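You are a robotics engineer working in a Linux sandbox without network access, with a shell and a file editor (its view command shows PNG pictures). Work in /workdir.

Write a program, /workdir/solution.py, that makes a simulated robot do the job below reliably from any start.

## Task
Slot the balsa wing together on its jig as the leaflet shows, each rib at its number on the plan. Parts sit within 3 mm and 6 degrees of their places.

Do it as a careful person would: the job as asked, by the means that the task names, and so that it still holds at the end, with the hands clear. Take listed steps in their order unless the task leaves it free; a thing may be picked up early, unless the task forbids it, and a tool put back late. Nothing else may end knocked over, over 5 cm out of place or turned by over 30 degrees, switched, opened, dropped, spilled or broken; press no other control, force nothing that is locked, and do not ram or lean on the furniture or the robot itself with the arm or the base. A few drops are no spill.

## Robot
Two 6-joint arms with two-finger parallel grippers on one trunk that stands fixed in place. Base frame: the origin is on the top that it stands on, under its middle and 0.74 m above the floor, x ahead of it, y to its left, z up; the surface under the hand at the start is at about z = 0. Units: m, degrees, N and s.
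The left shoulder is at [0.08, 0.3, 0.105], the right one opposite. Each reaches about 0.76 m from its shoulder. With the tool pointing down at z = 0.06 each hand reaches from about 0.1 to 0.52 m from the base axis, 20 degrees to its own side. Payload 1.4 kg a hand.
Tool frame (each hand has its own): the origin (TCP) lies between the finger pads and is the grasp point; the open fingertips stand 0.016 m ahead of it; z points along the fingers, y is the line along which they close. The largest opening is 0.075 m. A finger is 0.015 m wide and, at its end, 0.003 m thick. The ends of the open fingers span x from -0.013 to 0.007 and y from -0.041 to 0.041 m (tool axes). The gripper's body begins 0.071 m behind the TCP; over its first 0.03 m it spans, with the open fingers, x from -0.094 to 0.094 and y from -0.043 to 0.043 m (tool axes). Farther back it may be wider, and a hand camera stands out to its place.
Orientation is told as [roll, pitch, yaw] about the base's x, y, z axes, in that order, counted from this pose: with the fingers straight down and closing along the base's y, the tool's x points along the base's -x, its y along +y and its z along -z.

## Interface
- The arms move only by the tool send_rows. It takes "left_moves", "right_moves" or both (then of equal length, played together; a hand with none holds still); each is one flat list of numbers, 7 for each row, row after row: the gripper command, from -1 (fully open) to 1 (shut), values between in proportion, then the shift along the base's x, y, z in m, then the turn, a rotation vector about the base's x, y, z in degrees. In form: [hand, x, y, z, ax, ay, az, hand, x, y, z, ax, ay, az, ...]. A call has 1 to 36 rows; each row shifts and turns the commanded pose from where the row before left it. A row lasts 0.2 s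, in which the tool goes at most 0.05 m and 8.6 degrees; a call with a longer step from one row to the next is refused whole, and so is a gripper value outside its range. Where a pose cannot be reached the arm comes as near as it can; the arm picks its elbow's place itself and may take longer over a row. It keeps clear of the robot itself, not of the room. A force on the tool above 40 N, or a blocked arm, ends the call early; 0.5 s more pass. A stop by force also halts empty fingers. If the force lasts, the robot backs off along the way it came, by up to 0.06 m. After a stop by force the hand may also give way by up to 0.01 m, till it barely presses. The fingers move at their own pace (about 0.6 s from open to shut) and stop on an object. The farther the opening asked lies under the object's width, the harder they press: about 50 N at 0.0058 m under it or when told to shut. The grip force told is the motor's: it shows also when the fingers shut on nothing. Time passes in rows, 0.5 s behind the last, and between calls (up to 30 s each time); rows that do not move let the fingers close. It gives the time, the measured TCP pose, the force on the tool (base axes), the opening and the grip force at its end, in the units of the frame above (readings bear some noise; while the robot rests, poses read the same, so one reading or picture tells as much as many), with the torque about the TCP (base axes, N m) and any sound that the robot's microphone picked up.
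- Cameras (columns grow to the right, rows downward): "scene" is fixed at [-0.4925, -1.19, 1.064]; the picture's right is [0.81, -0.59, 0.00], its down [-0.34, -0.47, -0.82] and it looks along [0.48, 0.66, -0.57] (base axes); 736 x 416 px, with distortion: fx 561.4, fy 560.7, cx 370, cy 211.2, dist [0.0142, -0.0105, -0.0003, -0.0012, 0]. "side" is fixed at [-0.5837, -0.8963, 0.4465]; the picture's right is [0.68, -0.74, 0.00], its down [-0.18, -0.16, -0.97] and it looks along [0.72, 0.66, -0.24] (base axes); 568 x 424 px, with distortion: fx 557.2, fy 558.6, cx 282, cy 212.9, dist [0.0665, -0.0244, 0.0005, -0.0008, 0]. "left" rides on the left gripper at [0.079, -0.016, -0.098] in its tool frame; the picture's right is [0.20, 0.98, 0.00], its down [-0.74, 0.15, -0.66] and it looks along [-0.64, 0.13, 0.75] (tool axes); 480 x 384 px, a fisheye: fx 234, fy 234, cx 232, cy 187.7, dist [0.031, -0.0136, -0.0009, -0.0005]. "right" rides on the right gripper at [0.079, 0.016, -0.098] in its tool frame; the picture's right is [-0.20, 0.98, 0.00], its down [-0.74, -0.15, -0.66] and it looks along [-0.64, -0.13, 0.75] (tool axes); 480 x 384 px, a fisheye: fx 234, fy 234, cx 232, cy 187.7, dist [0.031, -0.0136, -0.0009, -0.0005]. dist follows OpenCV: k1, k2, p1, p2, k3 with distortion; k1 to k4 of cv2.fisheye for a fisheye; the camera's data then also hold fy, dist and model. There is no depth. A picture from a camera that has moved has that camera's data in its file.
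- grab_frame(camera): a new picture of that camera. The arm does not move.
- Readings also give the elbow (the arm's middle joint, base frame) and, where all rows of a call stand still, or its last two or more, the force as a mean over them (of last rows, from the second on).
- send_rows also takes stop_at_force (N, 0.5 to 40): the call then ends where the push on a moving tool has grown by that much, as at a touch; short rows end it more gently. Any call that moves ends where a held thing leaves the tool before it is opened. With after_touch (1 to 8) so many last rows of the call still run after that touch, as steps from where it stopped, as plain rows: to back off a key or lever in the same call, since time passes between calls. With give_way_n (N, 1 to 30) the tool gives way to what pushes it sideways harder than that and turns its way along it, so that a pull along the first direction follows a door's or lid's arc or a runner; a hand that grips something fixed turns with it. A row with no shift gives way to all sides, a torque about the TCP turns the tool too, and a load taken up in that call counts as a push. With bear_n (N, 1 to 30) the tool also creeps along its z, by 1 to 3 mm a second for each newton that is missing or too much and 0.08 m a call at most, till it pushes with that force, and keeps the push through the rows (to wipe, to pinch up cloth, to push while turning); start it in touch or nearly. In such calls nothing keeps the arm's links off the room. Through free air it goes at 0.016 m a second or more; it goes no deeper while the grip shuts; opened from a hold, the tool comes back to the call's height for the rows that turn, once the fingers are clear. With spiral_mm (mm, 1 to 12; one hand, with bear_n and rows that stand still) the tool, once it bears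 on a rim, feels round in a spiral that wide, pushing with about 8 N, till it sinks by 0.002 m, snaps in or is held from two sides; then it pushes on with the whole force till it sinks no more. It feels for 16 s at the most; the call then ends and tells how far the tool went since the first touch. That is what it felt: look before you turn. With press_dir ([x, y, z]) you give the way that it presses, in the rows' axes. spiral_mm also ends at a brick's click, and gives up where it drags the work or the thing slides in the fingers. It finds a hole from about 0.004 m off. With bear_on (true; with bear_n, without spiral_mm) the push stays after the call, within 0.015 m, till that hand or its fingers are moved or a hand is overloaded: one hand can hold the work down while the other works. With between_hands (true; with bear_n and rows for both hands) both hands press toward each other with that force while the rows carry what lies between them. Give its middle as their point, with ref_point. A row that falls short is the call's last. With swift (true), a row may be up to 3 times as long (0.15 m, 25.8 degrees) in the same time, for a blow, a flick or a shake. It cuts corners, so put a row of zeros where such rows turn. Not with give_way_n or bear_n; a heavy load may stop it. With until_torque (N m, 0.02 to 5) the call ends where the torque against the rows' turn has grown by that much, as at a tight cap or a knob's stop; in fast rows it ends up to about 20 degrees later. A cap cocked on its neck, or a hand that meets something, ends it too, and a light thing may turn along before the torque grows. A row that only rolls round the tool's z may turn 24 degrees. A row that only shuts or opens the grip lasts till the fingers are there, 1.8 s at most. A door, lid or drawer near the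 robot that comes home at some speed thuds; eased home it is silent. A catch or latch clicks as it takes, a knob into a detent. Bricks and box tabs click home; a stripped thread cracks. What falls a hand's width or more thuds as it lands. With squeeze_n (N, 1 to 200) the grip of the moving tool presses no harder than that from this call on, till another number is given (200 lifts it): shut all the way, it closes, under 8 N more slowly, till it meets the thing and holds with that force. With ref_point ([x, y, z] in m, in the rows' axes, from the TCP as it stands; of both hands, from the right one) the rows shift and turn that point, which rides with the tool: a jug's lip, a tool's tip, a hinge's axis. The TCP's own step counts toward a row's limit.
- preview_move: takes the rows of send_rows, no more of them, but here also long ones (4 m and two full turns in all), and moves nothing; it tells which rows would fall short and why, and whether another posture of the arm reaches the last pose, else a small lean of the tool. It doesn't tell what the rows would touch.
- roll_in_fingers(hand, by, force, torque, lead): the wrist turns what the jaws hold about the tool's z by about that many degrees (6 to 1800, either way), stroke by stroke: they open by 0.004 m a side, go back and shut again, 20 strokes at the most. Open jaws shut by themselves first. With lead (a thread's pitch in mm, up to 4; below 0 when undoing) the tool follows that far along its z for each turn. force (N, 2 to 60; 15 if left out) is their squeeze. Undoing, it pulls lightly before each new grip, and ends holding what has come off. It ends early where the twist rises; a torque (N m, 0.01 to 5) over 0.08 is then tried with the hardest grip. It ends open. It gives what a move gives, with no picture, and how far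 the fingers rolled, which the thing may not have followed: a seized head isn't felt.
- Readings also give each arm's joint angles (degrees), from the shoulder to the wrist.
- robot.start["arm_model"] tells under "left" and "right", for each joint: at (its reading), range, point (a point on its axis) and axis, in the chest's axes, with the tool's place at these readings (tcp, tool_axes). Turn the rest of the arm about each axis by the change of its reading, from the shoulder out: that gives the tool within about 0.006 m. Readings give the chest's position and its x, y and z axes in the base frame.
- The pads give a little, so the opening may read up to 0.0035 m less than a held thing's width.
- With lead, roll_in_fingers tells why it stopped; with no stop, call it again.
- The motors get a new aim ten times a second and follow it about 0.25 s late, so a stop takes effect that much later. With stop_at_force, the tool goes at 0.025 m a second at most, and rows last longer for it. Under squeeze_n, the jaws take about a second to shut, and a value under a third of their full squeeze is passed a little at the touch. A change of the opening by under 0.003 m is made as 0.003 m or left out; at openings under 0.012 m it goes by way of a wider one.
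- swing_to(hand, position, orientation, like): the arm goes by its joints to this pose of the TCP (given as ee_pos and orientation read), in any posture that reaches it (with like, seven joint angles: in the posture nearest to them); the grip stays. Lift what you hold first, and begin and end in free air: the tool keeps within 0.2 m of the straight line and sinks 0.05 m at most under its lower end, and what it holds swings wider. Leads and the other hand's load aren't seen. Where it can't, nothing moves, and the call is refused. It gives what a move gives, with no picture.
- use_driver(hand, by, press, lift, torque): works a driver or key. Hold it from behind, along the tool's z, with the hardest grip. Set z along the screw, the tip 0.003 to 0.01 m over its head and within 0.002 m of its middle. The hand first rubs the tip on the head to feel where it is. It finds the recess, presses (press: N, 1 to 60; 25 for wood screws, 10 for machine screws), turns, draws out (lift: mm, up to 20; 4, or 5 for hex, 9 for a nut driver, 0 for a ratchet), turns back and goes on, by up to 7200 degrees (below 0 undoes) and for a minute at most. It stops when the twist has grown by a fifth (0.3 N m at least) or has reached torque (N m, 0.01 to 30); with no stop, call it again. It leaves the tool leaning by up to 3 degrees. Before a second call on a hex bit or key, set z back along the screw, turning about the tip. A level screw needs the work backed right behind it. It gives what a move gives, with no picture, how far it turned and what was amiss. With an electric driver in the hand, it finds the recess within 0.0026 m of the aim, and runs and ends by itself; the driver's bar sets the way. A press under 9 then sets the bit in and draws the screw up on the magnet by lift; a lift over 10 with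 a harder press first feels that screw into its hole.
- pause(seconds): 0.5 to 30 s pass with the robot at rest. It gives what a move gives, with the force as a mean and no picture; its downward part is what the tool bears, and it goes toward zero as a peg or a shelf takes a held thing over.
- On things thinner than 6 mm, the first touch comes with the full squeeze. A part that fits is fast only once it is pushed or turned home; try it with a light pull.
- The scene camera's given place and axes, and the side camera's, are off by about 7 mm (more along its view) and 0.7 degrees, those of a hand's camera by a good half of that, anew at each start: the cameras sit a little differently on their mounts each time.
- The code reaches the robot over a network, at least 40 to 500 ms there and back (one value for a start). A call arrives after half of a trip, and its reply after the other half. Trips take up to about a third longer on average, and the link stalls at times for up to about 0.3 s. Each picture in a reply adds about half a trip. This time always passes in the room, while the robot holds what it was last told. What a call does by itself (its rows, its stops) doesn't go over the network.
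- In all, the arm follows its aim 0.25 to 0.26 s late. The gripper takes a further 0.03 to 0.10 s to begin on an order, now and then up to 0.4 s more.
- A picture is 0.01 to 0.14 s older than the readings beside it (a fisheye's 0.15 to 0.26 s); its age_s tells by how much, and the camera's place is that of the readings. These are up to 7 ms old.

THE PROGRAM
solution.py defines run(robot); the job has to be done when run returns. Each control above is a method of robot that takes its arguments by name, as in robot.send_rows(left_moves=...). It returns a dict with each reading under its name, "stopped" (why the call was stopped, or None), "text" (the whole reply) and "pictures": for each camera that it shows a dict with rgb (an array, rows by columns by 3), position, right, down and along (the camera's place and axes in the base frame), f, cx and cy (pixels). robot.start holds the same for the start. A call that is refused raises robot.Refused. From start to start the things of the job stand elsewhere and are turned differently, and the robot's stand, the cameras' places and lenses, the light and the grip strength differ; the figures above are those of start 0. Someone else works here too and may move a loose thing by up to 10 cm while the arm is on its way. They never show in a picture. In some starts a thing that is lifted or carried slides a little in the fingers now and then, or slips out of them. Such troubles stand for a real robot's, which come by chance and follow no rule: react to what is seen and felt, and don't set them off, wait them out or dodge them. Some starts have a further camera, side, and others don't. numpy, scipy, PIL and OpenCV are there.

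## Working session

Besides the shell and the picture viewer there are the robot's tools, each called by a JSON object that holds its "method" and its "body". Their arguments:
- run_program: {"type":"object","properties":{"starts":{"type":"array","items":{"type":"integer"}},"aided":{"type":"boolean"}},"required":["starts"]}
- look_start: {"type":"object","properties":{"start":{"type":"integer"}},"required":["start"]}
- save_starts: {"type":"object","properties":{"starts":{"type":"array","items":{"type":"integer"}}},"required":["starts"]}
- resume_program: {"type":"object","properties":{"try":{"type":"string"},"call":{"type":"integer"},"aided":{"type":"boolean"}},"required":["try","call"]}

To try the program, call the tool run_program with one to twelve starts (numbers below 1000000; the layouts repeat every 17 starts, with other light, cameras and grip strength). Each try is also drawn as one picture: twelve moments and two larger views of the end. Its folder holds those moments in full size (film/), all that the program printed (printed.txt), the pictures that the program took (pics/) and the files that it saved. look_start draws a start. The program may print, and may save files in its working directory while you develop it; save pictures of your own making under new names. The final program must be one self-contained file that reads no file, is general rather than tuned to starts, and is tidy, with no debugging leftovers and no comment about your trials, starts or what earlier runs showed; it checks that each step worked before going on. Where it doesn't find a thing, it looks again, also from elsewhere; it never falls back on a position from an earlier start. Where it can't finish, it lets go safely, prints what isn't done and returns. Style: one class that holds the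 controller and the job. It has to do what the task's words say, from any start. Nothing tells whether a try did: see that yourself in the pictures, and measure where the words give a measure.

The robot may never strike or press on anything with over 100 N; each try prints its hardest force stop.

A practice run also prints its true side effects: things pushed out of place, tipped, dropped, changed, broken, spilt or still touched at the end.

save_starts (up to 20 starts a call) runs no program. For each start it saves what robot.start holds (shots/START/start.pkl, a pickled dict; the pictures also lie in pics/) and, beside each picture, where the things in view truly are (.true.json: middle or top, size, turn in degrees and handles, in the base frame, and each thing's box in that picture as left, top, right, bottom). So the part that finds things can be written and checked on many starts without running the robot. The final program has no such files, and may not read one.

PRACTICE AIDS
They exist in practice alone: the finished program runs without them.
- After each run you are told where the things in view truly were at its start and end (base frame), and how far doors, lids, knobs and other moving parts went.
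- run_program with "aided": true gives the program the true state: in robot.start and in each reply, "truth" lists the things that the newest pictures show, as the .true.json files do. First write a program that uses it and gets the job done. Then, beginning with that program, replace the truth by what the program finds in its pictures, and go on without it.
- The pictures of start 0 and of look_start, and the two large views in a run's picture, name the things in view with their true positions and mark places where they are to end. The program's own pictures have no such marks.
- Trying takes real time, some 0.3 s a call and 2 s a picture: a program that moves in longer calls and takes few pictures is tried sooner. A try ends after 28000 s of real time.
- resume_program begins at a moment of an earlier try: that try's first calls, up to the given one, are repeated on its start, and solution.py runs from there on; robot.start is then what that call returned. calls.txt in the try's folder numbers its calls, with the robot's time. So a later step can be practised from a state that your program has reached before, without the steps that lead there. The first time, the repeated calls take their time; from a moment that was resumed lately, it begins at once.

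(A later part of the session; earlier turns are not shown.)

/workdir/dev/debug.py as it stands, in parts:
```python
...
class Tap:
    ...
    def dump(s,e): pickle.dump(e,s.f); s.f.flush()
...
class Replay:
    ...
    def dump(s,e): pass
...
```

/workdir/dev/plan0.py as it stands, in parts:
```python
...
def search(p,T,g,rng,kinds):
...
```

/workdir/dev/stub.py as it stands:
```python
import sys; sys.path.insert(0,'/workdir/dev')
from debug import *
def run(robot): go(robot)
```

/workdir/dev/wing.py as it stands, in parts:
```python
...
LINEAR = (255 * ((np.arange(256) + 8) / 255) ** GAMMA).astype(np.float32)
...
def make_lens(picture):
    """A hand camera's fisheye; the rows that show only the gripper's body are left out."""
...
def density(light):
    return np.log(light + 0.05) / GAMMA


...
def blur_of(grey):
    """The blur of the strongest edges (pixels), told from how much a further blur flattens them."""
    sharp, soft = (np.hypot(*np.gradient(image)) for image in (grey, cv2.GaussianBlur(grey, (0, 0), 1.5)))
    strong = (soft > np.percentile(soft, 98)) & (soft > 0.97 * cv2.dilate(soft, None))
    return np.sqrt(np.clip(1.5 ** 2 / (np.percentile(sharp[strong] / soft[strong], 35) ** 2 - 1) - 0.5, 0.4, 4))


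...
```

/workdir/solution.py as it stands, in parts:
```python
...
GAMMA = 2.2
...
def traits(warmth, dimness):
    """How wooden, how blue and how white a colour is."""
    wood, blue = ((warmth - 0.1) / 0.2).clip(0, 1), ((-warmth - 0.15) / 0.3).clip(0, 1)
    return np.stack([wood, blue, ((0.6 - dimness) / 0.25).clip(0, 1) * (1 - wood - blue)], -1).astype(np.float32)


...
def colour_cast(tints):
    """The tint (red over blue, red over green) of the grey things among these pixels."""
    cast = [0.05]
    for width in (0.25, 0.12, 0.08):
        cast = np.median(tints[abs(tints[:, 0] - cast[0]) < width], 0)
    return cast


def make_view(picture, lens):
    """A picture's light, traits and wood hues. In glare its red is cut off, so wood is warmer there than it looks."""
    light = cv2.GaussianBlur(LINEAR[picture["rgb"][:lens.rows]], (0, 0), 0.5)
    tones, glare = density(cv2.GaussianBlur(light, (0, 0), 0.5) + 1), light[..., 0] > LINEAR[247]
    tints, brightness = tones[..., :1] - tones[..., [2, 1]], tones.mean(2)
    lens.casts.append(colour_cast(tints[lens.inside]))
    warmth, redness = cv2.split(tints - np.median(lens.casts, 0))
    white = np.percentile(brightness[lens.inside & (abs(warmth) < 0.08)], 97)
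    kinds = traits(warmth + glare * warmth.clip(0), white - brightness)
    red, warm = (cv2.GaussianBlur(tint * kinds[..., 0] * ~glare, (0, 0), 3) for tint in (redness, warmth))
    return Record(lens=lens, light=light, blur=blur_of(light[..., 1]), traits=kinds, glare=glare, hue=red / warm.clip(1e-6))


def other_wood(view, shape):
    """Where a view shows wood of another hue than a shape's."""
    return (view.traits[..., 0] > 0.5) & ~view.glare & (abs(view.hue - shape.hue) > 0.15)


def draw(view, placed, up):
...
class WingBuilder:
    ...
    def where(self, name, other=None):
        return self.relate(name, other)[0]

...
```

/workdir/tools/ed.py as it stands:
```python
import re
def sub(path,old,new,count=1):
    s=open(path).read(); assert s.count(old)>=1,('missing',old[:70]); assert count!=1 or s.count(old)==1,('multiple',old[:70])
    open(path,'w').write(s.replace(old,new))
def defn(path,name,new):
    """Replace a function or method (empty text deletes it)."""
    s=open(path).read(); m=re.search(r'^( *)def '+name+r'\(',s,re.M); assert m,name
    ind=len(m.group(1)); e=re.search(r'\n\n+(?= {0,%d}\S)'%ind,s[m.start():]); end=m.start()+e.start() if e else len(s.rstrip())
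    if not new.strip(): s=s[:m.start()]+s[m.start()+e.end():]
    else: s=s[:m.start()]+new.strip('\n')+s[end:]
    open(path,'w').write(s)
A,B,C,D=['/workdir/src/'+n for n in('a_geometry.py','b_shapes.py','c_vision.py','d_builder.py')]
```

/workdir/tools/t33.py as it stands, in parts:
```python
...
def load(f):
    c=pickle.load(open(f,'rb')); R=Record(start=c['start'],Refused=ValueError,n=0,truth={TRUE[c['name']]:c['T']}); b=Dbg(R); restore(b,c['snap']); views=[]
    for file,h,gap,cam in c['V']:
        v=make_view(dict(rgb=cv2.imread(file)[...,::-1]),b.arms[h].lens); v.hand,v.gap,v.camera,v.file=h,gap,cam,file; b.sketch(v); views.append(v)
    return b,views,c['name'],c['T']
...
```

```bash
cd /workdir && cat > tools/t38.py <<'P'
# looks of the hand cameras at the start, over all saved starts and runs
import sys,re; sys.path[:0]=['/workdir/dev']
from debug import *
import json
rows={}
for f in glob.glob('shots/*/pics/000_[lr]*t.png')+glob.glob('runs/*/pics/000_[lr]*t.png'):
    st=int(re.search(r'(\d+)/pics',f).group(1)); h=f.split('000_')[-1][0]; j=json.load(open(f[:-3]+'json')); rgb=cv2.imread(f)[...,::-1]; j['rgb']=rgb
    lens=make_lens(j); light=cv2.GaussianBlur(LINEAR[rgb],(0,0),0.5); t=density(cv2.GaussianBlur(light,(0,0),0.5)+1)
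    body=t[330:365,190:280].reshape(-1,3); tint=np.median(body[:,:1]-body[:,[2,1]],0)
    g=rgb[...,1].astype(np.float32); noise=np.median(abs(g-cv2.GaussianBlur(g,(0,0),2))[:lens.rows][lens.inside])*1.48
    T=t[:lens.rows][lens.inside]; m=np.median(T[:,:1]-T[:,[2,1]],0)
    rows[st,h]=(*m,tint[0],np.percentile(rgb[:lens.rows][lens.inside].mean(1),98),(rgb[:lens.rows][lens.inside].max(1)>250).mean()*100,blur_of(light[:lens.rows,:,1]),noise,j['f'],rgb.shape[1])
K=list(rows); A=np.array([rows[k] for k in K]); print(len(K)); pickle.dump(rows,open('/tmp/looks.pkl','wb'))
for i,n in enumerate('r-b r-g body white clip% blur noise f w'.split()):
    o=np.argsort(A[:,i]); print(n,np.percentile(A[:,i],[5,50,95]),'low',*[f'{K[j][0]}{K[j][1]}:{A[j,i]:.2f}' for j in o[:5]],'high',*[f'{K[j][0]}{K[j][1]}:{A[j,i]:.2f}' for j in o[::-1][:5]])
P
python tools/t38.py
```

```text
482
r-b [-0.06  0.05  0.15] low 220r:-0.29 332r:-0.24 312r:-0.12 18l:-0.10 394r:-0.10 high 214r:0.20 102l:0.20 118r:0.19 120l:0.19 387l:0.19
r-g [-0.04  0.01  0.06] low 220r:-0.21 332r:-0.15 312r:-0.08 381r:-0.07 125l:-0.07 high 216l:0.11 102l:0.09 304l:0.09 120l:0.09 214r:0.09
body [-0.02  0.08  0.16] low 220r:-0.26 332r:-0.19 312r:-0.09 394r:-0.07 21r:-0.06 high 102l:0.21 120l:0.20 214r:0.20 387l:0.20 118r:0.20
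white [176.03 209.67 244.33] low 408l:139.33 46l:150.67 205l:151.33 219r:158.67 327r:161.00 high 101l:255.00 121l:255.00 374r:255.00 353l:255.00 102r:255.00
clip% [0.   0.   2.97] low 322l:0.00 31r:0.00 420r:0.00 420l:0.00 131l:0.00 high 353l:30.62 121l:17.16 102r:16.09 101l:14.75 118r:11.76
blur [0.63 0.7  1.03] low 122r:0.63 318l:0.63 408l:0.63 67r:0.63 8l:0.63 high 324l:1.16 336l:1.10 307l:1.09 9l:1.09 414r:1.08
noise [1.55 2.32 3.73] low 345l:1.27 221l:1.33 107l:1.37 430l:1.40 222l:1.41 high 146r:4.35 364l:4.23 33r:4.08 311r:4.06 359r:4.04
f [234. 234. 234.] low 3l:234.00 3r:234.00 417l:234.00 417r:234.00 438l:234.00 high 122r:234.00 122l:234.00 67r:234.00 67l:234.00 109r:234.00
w [480. 480. 480.] low 3l:480.00 3r:480.00 417l:480.00 417r:480.00 438l:480.00 high 122r:480.00 122l:480.00 67r:480.00 67l:480.00 109r:480.00
```

```bash
cd /workdir && python - <<'P'
import cv2,glob,numpy as np
I=[]
for k in '220r 332r 312r 353l 374r 408l 324l 364l 387l'.split():
    f=(glob.glob(f'shots/{k[:-1]}/pics/000_{k[-1]}*t.png')+glob.glob(f'runs/*start{k[:-1]}/pics/000_{k[-1]}*t.png'))[0]; im=cv2.imread(f); cv2.putText(im,k,(3,14),0,.5,(0,255,255),1); I.append(im)
cv2.imwrite('v/m.png',cv2.resize(np.vstack([np.hstack(I[i:i+3]) for i in (0,3,6)]),None,fx=.8,fy=.8,interpolation=cv2.INTER_AREA))
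P
```

```text
(no output)
```

View /workdir/v/m.png

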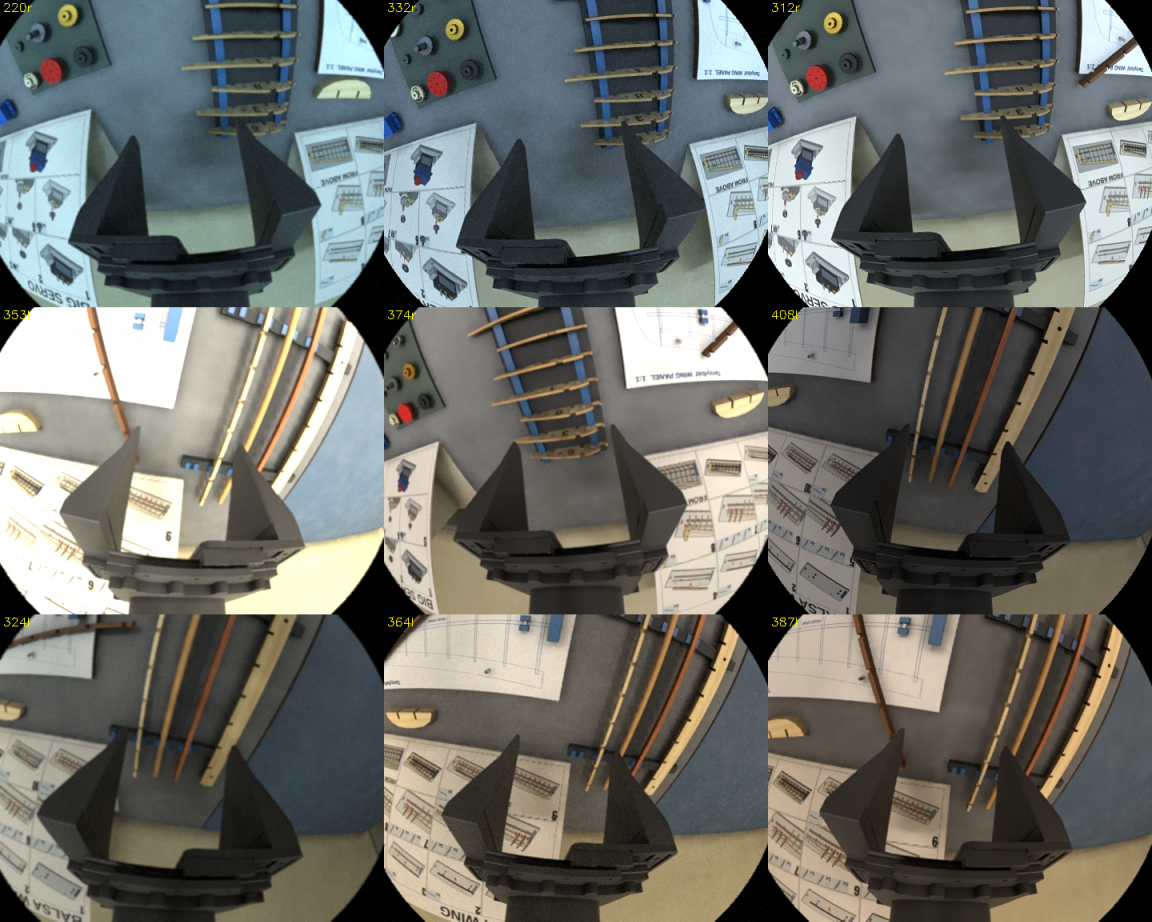

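```bash
cd /workdir && python - <<'P'
import sys; sys.path.insert(0,'tools')
from ed import *
sub(C,'''    cast = [0.05]
    for width in (0.25, 0.12, 0.08):''','''    cast = np.median(tints, 0)
    for width in (0.2, 0.12, 0.08):''')
defn(C,'make_view','''
def make_view(picture, lens):
    """A picture's light, traits and wood hues, freed of its camera's colour cast.

    In glare red is cut off first and blue last, so wood is warmer there than it looks, and only paper has no blue left.
    """
    light = cv2.GaussianBlur(LINEAR[picture["rgb"][:lens.rows]], (0, 0), 0.5)
    tones, cut = density(cv2.GaussianBlur(light, (0, 0), 0.5) + 1), light > LINEAR[247]
    tints, brightness, glare = tones[..., :1] - tones[..., [2, 1]], tones.mean(2), cut.any(2)
    lens.casts.append(colour_cast(tints[lens.inside & ~glare]))
    cast = np.median(lens.casts, 0)
    warmth, redness = cv2.split(tints - cast)
    warmth = np.where(glare, warmth.clip(0) * 2 * cut.sum(2, dtype=np.float32) * ~cut[..., 2], warmth)
    kinds = traits(warmth, np.percentile(brightness[lens.inside & (abs(warmth) < 0.08)], 97) - brightness)
    red, warm = (cv2.GaussianBlur(tint * kinds[..., 0] * ~glare, (0, 0), 3) for tint in (redness, warmth))
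    return Record(lens=lens, light=light * np.exp(GAMMA * (np.float32([0, cast[1], cast[0]]) - cast[1])),
                  blur=blur_of(light[..., 1]), traits=kinds, glare=glare, hue=red / warm.clip(1e-6))
''')
sub(C,"and only paper has no blue left.","and only paper loses its blue too.")
P
./mk; cp dev/stub.py solution.py; python - <<'P'
import sys,json; sys.path[:0]=['/workdir/dev']
from debug import *
I=[]
for f in ['runs/023_start220/pics/029_right.png','shots/353/pics/000_left.png','shots/374/pics/000_right.png']:
    j=json.load(open(f[:-3]+'json')); j['rgb']=cv2.imread(f)[...,::-1]; L=make_lens(j); v=make_view(j,L); print(L.casts,v.light.dtype)
    I.append(np.hstack([((v.light[...,::-1]/255)**(1/2.2)*255-8).clip(0,255).astype(np.uint8),(v.traits[...,[1,2,0]]*255).astype(np.uint8)]))
cv2.imwrite('v/m.png',np.vstack(I))
P
```

```text
[array([-0.33, -0.22], dtype=float32)] float32
[array([0.1 , 0.02], dtype=float32)] float32
[array([0.06, 0.03], dtype=float32)] float32
```

View /workdir/v/m.png

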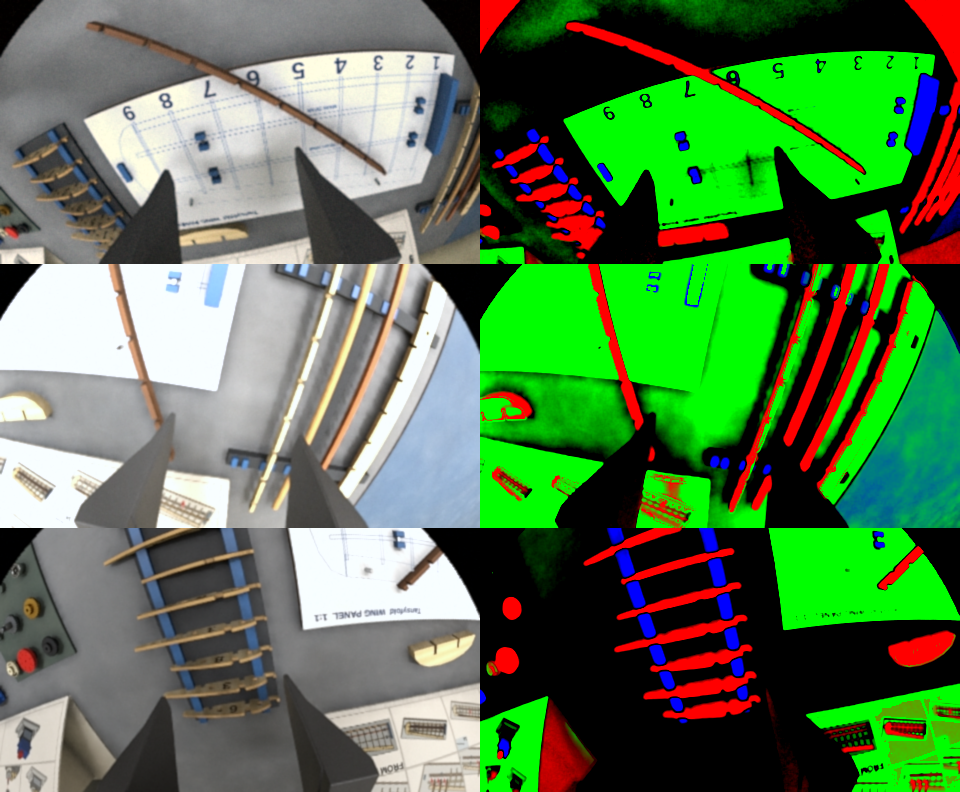

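```bash
cd /workdir && ls && cat src/c_vision.py
```

```text
dev
final.py
final_017.py
final_023.py
mk
mkfinal
pics
runs
shots
solution.py
src
src_014
src_016
src_017
src_021
src_022
start0
tools
v
# ------------------------------------------------------------------ vision

GAMMA = 2.2
LINEAR = (255 * ((np.arange(256) + 8) / 255) ** GAMMA).astype(np.float32)
OPPONENT = np.array([[1 / 3, 1 / 3, 1 / 3], [1.6, 0, -1.6], [1.2, -2.4, 1.2]], np.float32)


def camera_pose(picture):
    return pose_from_axes(picture["position"], [picture["right"], picture["down"], picture["along"]])


def make_lens(picture):
    """A hand camera's fisheye; the rows that show only the gripper's body are left out."""
    angles = np.linspace(0, np.pi, 2000)
    lens = Record(focal=np.array([picture["f"], picture.get("fy", picture["f"])], float), angles=angles, casts=[],
                  centre=np.array([picture["cx"], picture["cy"]], float), columns=picture["rgb"].shape[1],
                  radii=angles * np.polyval([*picture["dist"][3::-1], 1], np.minimum(angles, 1.25) ** 2))
    lens.rows = int(lens.centre[1] + 0.33 * lens.focal[1])
    fine = np.stack(np.meshgrid(np.arange(2 * lens.columns), np.arange(2 * lens.rows)), -1) / 2 - 0.25
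    lens.fine_rays = rays(lens, fine).reshape(-1, 3).T.astype(np.float32).copy()
    lens.inside = np.pad((norm(fine[::2, ::2] - lens.centre) < 1.03 * lens.focal[0])[2:-2, 2:-2], 2)
    return lens


def project(lens, points):
    aside = np.hypot(points[..., 0], points[..., 1]) + 1e-12
    radius = np.interp(np.arctan2(aside, points[..., 2]), lens.angles, lens.radii)
    return points[..., :2] * (radius / aside)[..., None] * lens.focal + lens.centre


def rays(lens, pixels):
    flat = (pixels - lens.centre) / lens.focal
    angle = np.interp(norm(flat), lens.radii, lens.angles)[..., None]
    return np.concatenate([unit(flat) * np.sin(angle), np.cos(angle)], -1)


def density(light):
    return np.log(light + 0.05) / GAMMA


def lookup(image, pixels, scale=1):
    cells = ((pixels + 0.5) * scale).astype(int)
    return image[cells[..., 1].clip(0, image.shape[0] - 1), cells[..., 0].clip(0, image.shape[1] - 1)]


def resample(image, pixels):
    grid = pixels.astype(np.float32).reshape(len(pixels), -1, 2)
    values = cv2.remap(image, grid, None, cv2.INTER_CUBIC, borderMode=cv2.BORDER_REPLICATE)
    return values.reshape(pixels.shape[:-1] + image.shape[2:])


def halved(image):
    return cv2.resize(image, None, fx=0.5, fy=0.5, interpolation=cv2.INTER_AREA)


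def grown(mask, reach):
    return cv2.dilate(mask.astype(np.uint8), np.ones((2 * reach + 1,) * 2, np.uint8)) > 0


def traits(warmth, dimness):
    """How wooden, how blue and how white a colour is."""
    wood, blue = ((warmth - 0.1) / 0.2).clip(0, 1), ((-warmth - 0.15) / 0.3).clip(0, 1)
    return np.stack([wood, blue, ((0.6 - dimness) / 0.25).clip(0, 1) * (1 - wood - blue)], -1).astype(np.float32)


def blur_of(grey):
    """The blur of the strongest edges (pixels), told from how much a further blur flattens them."""
    sharp, soft = (np.hypot(*np.gradient(image)) for image in (grey, cv2.GaussianBlur(grey, (0, 0), 1.5)))
    strong = (soft > np.percentile(soft, 98)) & (soft > 0.97 * cv2.dilate(soft, None))
    return np.sqrt(np.clip(1.5 ** 2 / (np.percentile(sharp[strong] / soft[strong], 35) ** 2 - 1) - 0.5, 0.4, 4))


def colour_cast(tints):
    """The tint (red over blue, red over green) of the grey things among these pixels."""
    cast = np.median(tints, 0)
    for width in (0.2, 0.12, 0.08):
        cast = np.median(tints[abs(tints[:, 0] - cast[0]) < width], 0)
    return cast


def make_view(picture, lens):
    """A picture's light, traits and wood hues, freed of its camera's colour cast.

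    In glare red is cut off first and blue last, so wood is warmer there than it looks, and only paper loses its blue too.
    """
    light = cv2.GaussianBlur(LINEAR[picture["rgb"][:lens.rows]], (0, 0), 0.5)
    tones, cut = density(cv2.GaussianBlur(light, (0, 0), 0.5) + 1), light > LINEAR[247]
    tints, brightness, glare = tones[..., :1] - tones[..., [2, 1]], tones.mean(2), cut.any(2)
    lens.casts.append(colour_cast(tints[lens.inside & ~glare]))
    cast = np.median(lens.casts, 0)
    warmth, redness = cv2.split(tints - cast)
    warmth = np.where(glare, warmth.clip(0) * 2 * cut.sum(2, dtype=np.float32) * ~cut[..., 2], warmth)
    kinds = traits(warmth, np.percentile(brightness[lens.inside & (abs(warmth) < 0.08)], 97) - brightness)
    red, warm = (cv2.GaussianBlur(tint * kinds[..., 0] * ~glare, (0, 0), 3) for tint in (redness, warmth))
    return Record(lens=lens, light=light * np.exp(GAMMA * (np.float32([0, cast[1], cast[0]]) - cast[1])),
                  blur=blur_of(light[..., 1]), traits=kinds, glare=glare, hue=red / warm.clip(1e-6))


def other_wood(view, shape):
    """Where a view shows wood of another hue than a shape's."""
    return (view.traits[..., 0] > 0.5) & ~view.glare & (abs(view.hue - shape.hue) > 0.15)


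def draw(view, placed, up):
    """Draw shapes (name: (shape, pose in the camera)) as the camera would see them, at twice its resolution."""
    lens = view.lens
    width, height = 2 * lens.columns, 2 * lens.rows
    drawing = Record(placed=placed, first={}, facing={})
    pieces, owners, planes, colours = [], [], [np.zeros((1, 3))], [np.array([COLOURS["mat"]])]
    for name, (shape, frame) in placed.items():
        normals = shape.normals @ frame[:3, :3].T
        depths = (normals * apply(frame, shape.centres)).sum(1)
        facing, first = depths < -1e-6, sum(map(len, planes))
        ends = 2 * project(lens, apply(frame, shape.pieces)) + 0.5
        for faces in shape.piece_faces.T:
            pieces.append(ends[facing[faces]])
            owners.append(faces[facing[faces]] + first)
        planes.append(normals / np.minimum(depths, -1e-6)[:, None])
        rise = normals @ up[:, None]
        colours.append(shape.colours * (0.57 + 0.43 * rise) + shape.sheen * rise.clip(0))
        drawing.first[name], drawing.facing[name] = first, facing
    pieces, owners, planes, colours = map(np.concatenate, (pieces, owners, planes, colours))

    spans = np.ceil(np.sort(pieces[:, :, 1], 1)).clip(0, height).astype(int)
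    piece, index = spread(spans[:, 1] - spans[:, 0])
    row, a, b = spans[piece, 0] + index, pieces[piece, 0].T, pieces[piece, 1].T
    column = np.ceil(a[0] + (row - a[1]) * (b[0] - a[0]) / (b[1] - a[1])).clip(0, width).astype(int)
    crossings = np.sort((owners[piece] * height + row) * (width + 1) + column)
    counts = crossings[1::2] - crossings[::2]
    face, row, column = np.unravel_index(crossings[::2], (len(planes), height, width + 1))
    cells = np.arange(counts.sum()) + np.repeat(row * width + column - np.cumsum(counts) + counts, counts)
    nearness = sum(np.repeat(plane[face], counts) * ray[cells]
                   for plane, ray in zip(planes.astype(np.float32).T, lens.fine_rays))
    nearest, labels = np.zeros(width * height, np.float32), np.zeros(width * height, np.int32)
    np.maximum.at(nearest, cells, nearness)
    front = nearness >= nearest[cells]
    labels[cells[front]] = np.repeat(face.astype(np.int32), counts)[front]

    drawing.labels, drawing.nearness = labels.reshape(height, width), nearest.reshape(height, width)
    fine = np.take(LINEAR[(colours * 200).astype(int)], drawing.labels, 0)
    drawing.light = cv2.GaussianBlur(halved(fine), (0, 0), view.blur)
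    return drawing


def covered(drawing, names):
    """The share of each pixel that these things take up in a drawing."""
    own = np.zeros(1 + sum(map(len, drawing.facing.values())), np.float32)
    for name in names:
        own[drawing.first[name]:][:len(drawing.facing[name])] = 1
    return halved(own[drawing.labels])


def chosen(marks, which):
    return {key: values[which] for key, values in marks.items()}


def joined(placed_marks):
    """The marks of several things, each given with its pose, as those of one body."""
    sets = [dict(marks, point=apply(frame, marks["point"]), along=marks["along"] @ frame[:3, :3].T,
                 stretch=marks["stretch"] * 32 + index) for index, (marks, frame) in enumerate(placed_marks)]
    return {key: np.concatenate([marks[key] for marks in sets]) for key in sets[0]}


def in_picture(lens, marks, frame):
    """Where marks show, with their run along the edge and their normal across it."""
    pixels = project(lens, apply(frame, marks["point"]))
    runs = 100 * (project(lens, apply(frame, marks["point"] + marks["along"] / 100)) - pixels)
    return pixels, runs, unit(runs[:, ::-1] * [1, -1])


def profiles(image, pixels, runs, normals, reach):
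    beside = runs[:, None, None] * np.array([-0.3, 0, 0.3])[:, None, None]
    across = normals[:, None, None] * np.arange(-reach, reach + 1)[:, None]
    return resample(image, pixels[:, None, None] + beside + across).mean(1).clip(0)


def edge_marks(view, drawing, name, clear):
    """A thing's edge samples that show in the drawing, with the step of colour to be expected at each."""
    shape, frame = drawing.placed[name]
    facing = drawing.facing[name][shape.sample_faces]
    edged = facing.any(1) & (shape.sharp | ~facing.all(1) | shape.samples["printed"])
    marks = chosen(shape.samples, edged)
    pixels, runs, normals = in_picture(view.lens, marks, frame)
    sides = pixels + np.multiply.outer([-1, 1], normals * np.where(marks["printed"], 6, 0.45)[:, None])
    faces = lookup(drawing.labels, sides, 2) - drawing.first[name]
    own = (faces >= 0) & (faces < len(shape.normals))
    hidden = lookup(drawing.nearness, sides, 2) * (norm(apply(frame, marks["point"])) - 0.8 * MM) > 1
    shows = own.any(0) & ~hidden.all(0) & ~(hidden & ~own).any(0) & (faces[0] != faces[1])
    shows = np.where(marks["printed"], (faces == 1).all(0), shows) & lookup(clear, pixels) & (norm(runs) > 0.8)
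    if shows.sum() < 8:
        return None
    marks = chosen(dict(marks, outward=own[0] * 1.0 - own[1]), shows)
    light = profiles(drawing.light, pixels[shows], runs[shows], normals[shows], 2)
    step = light[:, 3] - light[:, 1]
    marks["jump"] = (density(light[:, 4]) - density(light[:, 0])) @ OPPONENT.T
    marks["hue"] = unit(0.35 * step @ OPPONENT.T @ OPPONENT + step)
    tint = step - step.mean(1, keepdims=True)
    marks["tint"] = tint / (norm(tint)[:, None] + 0.5)
    marks["size"] = norm(runs[shows]).clip(0, 4) / 4
    slope = np.log(((light[:, 2:] - light[:, :-2]) * marks["hue"][:, None]).sum(2).clip(0.01)).T
    bend = 2 * slope[1] - slope[0] - slope[2]
    marks["bias"] = np.where(marks["printed"], 0, 0.5 * (slope[2] - slope[0]) / bend.clip(0.02))
    distinct = marks["printed"] | ((norm(marks["jump"]) > 0.17) & (abs(marks["bias"]) < 0.7) & (bend > 0.1))
    return chosen(marks, distinct) if distinct.sum() >= 8 else None


def edge_candidates(view, marks, frame, reach):
    """Likely edges across each mark: offsets (pixels), qualities, and how a step of the pose moves the mark."""
    pixels, runs, normals = in_picture(view.lens, marks, frame)
    points = apply(frame, marks["point"])
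    gains = np.stack([((project(view.lens, points + 1e-5 * axis) - pixels) * normals).sum(1) / 1e-5
                      for axis in frame[:3, :3].T], 1)
    light = profiles(view.light, pixels, runs, normals, reach + 2)
    strength = np.maximum(*(((light[:, 2:] - light[:, :-2]) * marks[key][:, None]).sum(2) for key in ("hue", "tint")))
    tones = density(light) @ OPPONENT.T
    seen, wanted = tones[:, 4:] - tones[:, :-4], marks["jump"][:, None]
    shade = 0.5 * np.minimum(abs(seen[..., 1]), abs(wanted[..., 1]))
    seen[..., 0] += (wanted - seen)[..., 0].clip(-shade, shade)
    quality = (2 * (seen * wanted).sum(2) / ((seen ** 2).sum(2) + (wanted ** 2).sum(2) + 0.004)).clip(0) ** 2
    line = marks["printed"]
    if line.any():
        aside = normals[line] * (gains[line] * marks["across"][line]).sum(1)[:, None]
        red = density(view.light[..., 0]) + 2
        pair = np.array([profiles(red, pixels[line] + side * aside, runs[line], normals[line], reach + 3)
                         for side in (-1, 1)])
        ridge = (pair[..., 4:] + pair[..., :-4]) / 2 - pair[..., 2:-2]
        plain = (abs(pair[..., 4:] - pair[..., :-4]).sum(0) < 0.25) & (ridge.sum(0) < 0.65)
        strength[line] = 100 * ridge.sum(0) + 5
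        quality[line] = ((ridge / 0.04).clip(0, 1).mean(0) ** 1.5 * plain)[:, 1:-1]
    strength = np.log(strength.clip(0.01))
    before, here, after = strength[:, :-2], strength[:, 1:-1], strength[:, 2:]
    steps = np.arange(-reach, reach + 1)
    offsets = steps + 0.5 * (after - before) / (2 * here - after - before).clip(0.02) - marks["bias"][:, None]
    quality *= (here > before) & (here >= after) & (quality > 0.15)
    quality *= lookup(view.lens.inside, pixels[:, None] + normals[:, None] * steps[:, None])
    best = np.argsort(-quality, 1)[:, :2 + (reach > 4) + (reach > 12)]
    return (np.take_along_axis(offsets, best, 1), np.take_along_axis(quality, best, 1),
            np.hstack([gains, np.cross(marks["point"], gains)]))


def rough_fit(view, marks, frame, root):
    """The best of many fits begun all over the belief, as a step in units of its spread."""
    random, step = np.random.default_rng(0), np.zeros(6)
    marks = chosen(marks, random.permutation(len(marks["size"]))[:500])
    scatter = np.percentile(norm(edge_candidates(view, marks, frame, 1)[2] @ root), 97)
    for _ in range(3 if scatter > 0.5 else 0):
        reach = int(min(3 * scatter + 3, 40))
        offsets, quality, gains = edge_candidates(view, marks, nudged(frame, root @ step), reach)
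        gains = (gains @ root).astype(np.float32)
        offsets = (offsets.T + gains @ step).astype(np.float32)
        quality = (quality.T * marks["size"]).astype(np.float32)
        squares = (gains[:, :, None] * gains[:, None]).reshape(-1, 36)
        tries = np.vstack([step, 1.2 * random.normal(size=(63, 6))])
        for width in np.geomspace(max(0.6 * scatter, 1), 0.6, 9, dtype=np.float32):
            misses = (offsets - (tries.astype(np.float32) @ gains.T)[:, None]) / width
            weights = quality * np.exp(-np.minimum(misses ** 2 / 2, 30))
            scores = weights.max(1).sum(1) - (tries ** 2).sum(1) / 2
            weights /= (weights.sum(1, keepdims=True) + 0.3) * width ** 2
            tries = np.linalg.solve((weights.sum(1) @ squares).reshape(-1, 6, 6) + np.eye(6),
                                    ((weights * offsets).sum(1) @ gains)[..., None])[..., 0]
        step, earlier = tries[scores.argmax()], step
        if abs(gains @ (step - earlier)).mean() < 0.7:
            break
    return step


def fit_edges(view, marks, frame, covariance):
    """Fit a thing's pose in the camera to the picture's edges, beginning with a belief about it.

    Blur and shade let an outline look swollen or shrunk; that much of it is not taken for a change of distance.
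    """
    root = np.linalg.cholesky(covariance + 1e-13 * np.eye(6))
    step = rough_fit(view, marks, frame, root)
    stretch = np.unique(marks["stretch"], return_inverse=True)[1]
    each = np.arange(len(stretch))
    for _ in range(2):
        offsets, quality, gains = edge_candidates(view, marks, nudged(frame, root @ step), 2)
        shared = 0.12 ** 2 + (0.05 * MM * norm(gains[:, :3])) ** 2
        offsets = offsets + (gains @ root @ step)[:, None]
        for _ in range(4):
            hits = quality / (1 + ((offsets - (gains @ root @ step)[:, None]) / 0.7) ** 2) ** 2
            hit, offset = hits.max(1) * marks["size"], offsets[each, hits.argmax(1)]
            weights = hit / (0.25 ** 2 + np.bincount(stretch, hit)[stretch] * shared)
            swell = weights * marks["outward"] / np.sqrt(weights @ marks["outward"] ** 2 + 1 / 0.3 ** 2)
            firmness = gains.T @ (gains * weights[:, None]) - np.outer(swell @ gains, swell @ gains)
            pull = gains.T @ (weights * offset - swell * (swell @ offset))
            step = np.linalg.solve(root.T @ firmness @ root + np.eye(6), root.T @ pull)
    solid = ~marks["printed"]
    size = marks["size"][solid].sum()
    return Record(frame=nudged(frame, root @ step), firmness=firmness, pull=pull, surprise=norm(step),
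                  size=size, match=hit[solid].sum() / (size + 1e-9))


def slide_scores(view, marks, frame, slides):
    """How well a stick's ends and notches agree with the picture after each of these slides along its length."""
    scores = np.zeros(len(slides))
    crosswise = marks and chosen(marks, abs(unit(marks["along"])[:, 1]) < 0.9)
    bare = view.clear & ~grown(view.traits[..., 0] > 0.5, 2)
    for index, slide in enumerate(slides if marks and len(crosswise["size"]) else ()):
        slid = frame @ shift(y=slide)
        offsets, quality, _ = edge_candidates(view, crosswise, slid, 1)
        scores[index] = ((quality / (1 + offsets ** 2)).max(1) @ crosswise["size"]
                         - lookup(bare, project(view.lens, apply(slid, marks["point"]))) @ marks["size"] / 2)
    return scores


def bare_spots(view, drawing, name):
    """For each pixel at which a part is drawn: whether the picture shows no wood there, or mostly the wrong wood."""
    drawn = (covered(drawing, [name]) > 0.7) & (drawing.light[..., 0] > 2 * drawing.light[..., 2]) & view.clear
    wrong = other_wood(view, drawing.placed[name][0])[drawn].sum() > 0.6 * drawn.sum()
    return ~grown((view.traits[..., 0] > 0.5) | (view.light.max(2) < 2), 1)[drawn] | wrong


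def fit_wood(views, shape, frame, covariance, ground):
    """Shift and turn a shape till it lies, in all views, within wood that nothing else explains, and not below the ground."""
    random, step, scatter = np.random.default_rng(0), np.zeros(6), np.eye(6)
    points, root = random.permutation(shape.samples["point"])[:200], np.linalg.cholesky(covariance)
    maps = [cv2.GaussianBlur(np.where(view.clear & ~view.explained, 2 * view.traits[..., 0] - 1, -0.2), (0, 0), 1.5)
            for view in views]
    for _ in range(14):
        tries = random.multivariate_normal(step, scatter, 200)
        steps = (tries @ root.T)[:, None]
        clouds = apply(frame, points + steps[..., :3] + np.cross(steps[..., 3:], points))
        scores = sum(lookup(wood, project(view.lens, apply(inverse(view.camera), clouds))).mean(1)
                     for wood, view in zip(maps, views))
        sunk = (ground(clouds) - clouds[..., 2] - MM).clip(0).mean(1) / (2 * MM)
        best = tries[np.argsort(0.01 * norm(tries) ** 2 + sunk - scores)[:30]]
        step, scatter = best.mean(0), (best - step).T @ (best - step) / len(best)
    return nudged(frame, root @ step)


def fresh_wood(views, points):
    """The share of these points that a view, at best, shows in wood that nothing else explains."""
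    return max(lookup(view.clear & ~view.explained & (view.traits[..., 0] > 0.5),
                      project(view.lens, apply(inverse(view.camera), points))).mean() for view in views)


def visibility(lens, clear, camera, shape, frame):
    """How well a camera sees a shape: all of it, from near by and from its side."""
    frame = inverse(camera) @ frame
    points = apply(frame, shape.samples["point"][::5])
    side = abs(unit(apply(frame, shape.middle)) @ frame[:3, np.ptp(shape.corners, axis=0)[:2].argmin()])
    return lookup(clear, project(lens, points)).mean() ** 3 * (0.4 + min(side, 0.55)) / norm(points).mean()


# --------------------------------------------------------------- top views

def make_grid(x, y, cell):
    places = np.stack(np.meshgrid(np.arange(*x, cell), np.arange(*y, cell)), -1)
    return Record(places=places, origin=places[0, 0], cell=cell)


def from_above(placed, grid):
    """The height and the colour of the topmost face over each cell."""
    faces = [(apply(frame, loop), colour) for shape, frame in placed
             for loop, colour, rise in zip(shape.loops, shape.colours, shape.normals @ frame[2, :3]) if rise > 0.3]
    chart = np.full(grid.places.shape[:2] + (4,), (0, *COLOURS["mat"]), np.float32)
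    for loop, colour in sorted(faces, key=lambda face: face[0][:, 2].max()):
        corners = np.round((loop[:, :2] - grid.origin) / grid.cell * 16).astype(np.int32)
        cv2.fillPoly(chart, [corners], (loop[:, 2].max(), *colour), shift=4)
    return chart[..., 0].copy(), chart[..., 1:]


def mosaic(views, grid, heights):
    """The traits that the views show at these heights over the grid, and where any was seen that isn't known wood."""
    points = np.dstack([grid.places, heights])
    total, weight = np.zeros(heights.shape + (3,), np.float32), np.zeros(heights.shape, np.float32)
    for view in views:
        seen = apply(inverse(view.camera), points)
        pixels = project(view.lens, seen)
        steep = (view.camera[2, 3] - heights) / norm(seen)
        trust = lookup(view.clear & ~view.explained, pixels) * (steep > 0.4) * steep ** 4
        total += lookup(view.traits, pixels) * trust[..., None]
        weight += trust
    return total / (weight[..., None] + 1e-9), (weight > 0).astype(np.float32)


def likely_places(placed, chart, known, grid, channels, count):
    """The level poses at which these shapes explain a mosaic better than chance does, best first."""
    half = int(max(norm(apply(frame, shape.corners)[:, :2]).max() for shape, frame in placed) / grid.cell) + 8
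    span = (-(half + 1 / 3) * grid.cell, (half + 0.5) * grid.cell)
    heights, colours = from_above(placed, make_grid(span, span, grid.cell / 3))
    model = cv2.GaussianBlur(traits(np.log(colours[..., 0] / colours[..., 2]), -np.log(colours).mean(2)), (0, 0), 2)
    model, near = (1.5 * model[1::3, 1::3, channels]).clip(0, 1), grown(heights > 0, 12)[1::3, 1::3, None]
    kernels = np.dstack([2 * (model - 0.15), (0.15 ** 2 - model ** 2).sum(2)]) * near
    layers = cv2.split(np.dstack([chart[..., channels] * known[..., None], known]))
    found = []
    for yaw in np.arange(0, 360, 2 if half * grid.cell > 0.15 else 5):
        turned = cv2.warpAffine(kernels, cv2.getRotationMatrix2D((half, half), -yaw, 1), kernels.shape[:2])
        scores = sum(cv2.filter2D(layer, -1, kernel, borderType=cv2.BORDER_CONSTANT)
                     for layer, kernel in zip(layers, cv2.split(turned)))
        for _ in range(3):
            cell = np.unravel_index(scores.argmax(), scores.shape)
            found.append((scores[cell], shift(*grid.places[cell]) @ turn(yaw=yaw)))
            scores[norm(grid.places - grid.places[cell]) < 0.03] = 0
    best = []
    for score, frame in sorted(found, key=lambda item: -item[0]):
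        steps = [own_step(frame, other) for other in best]
        if score > 0 and len(best) < count and all(norm(s[:3]) > 0.03 or norm(s[3:]) > 30 * DEG for s in steps):
            best.append(frame)
    return best
```

```bash
cd /workdir && ./mk && cat solution.py && ls runs | tail -5
```

```text
import sys; sys.path.insert(0,'/workdir/dev')
from debug import *
def run(robot): go(robot)
023_start219
023_start220
023_start221
023_start222
023_start223
```

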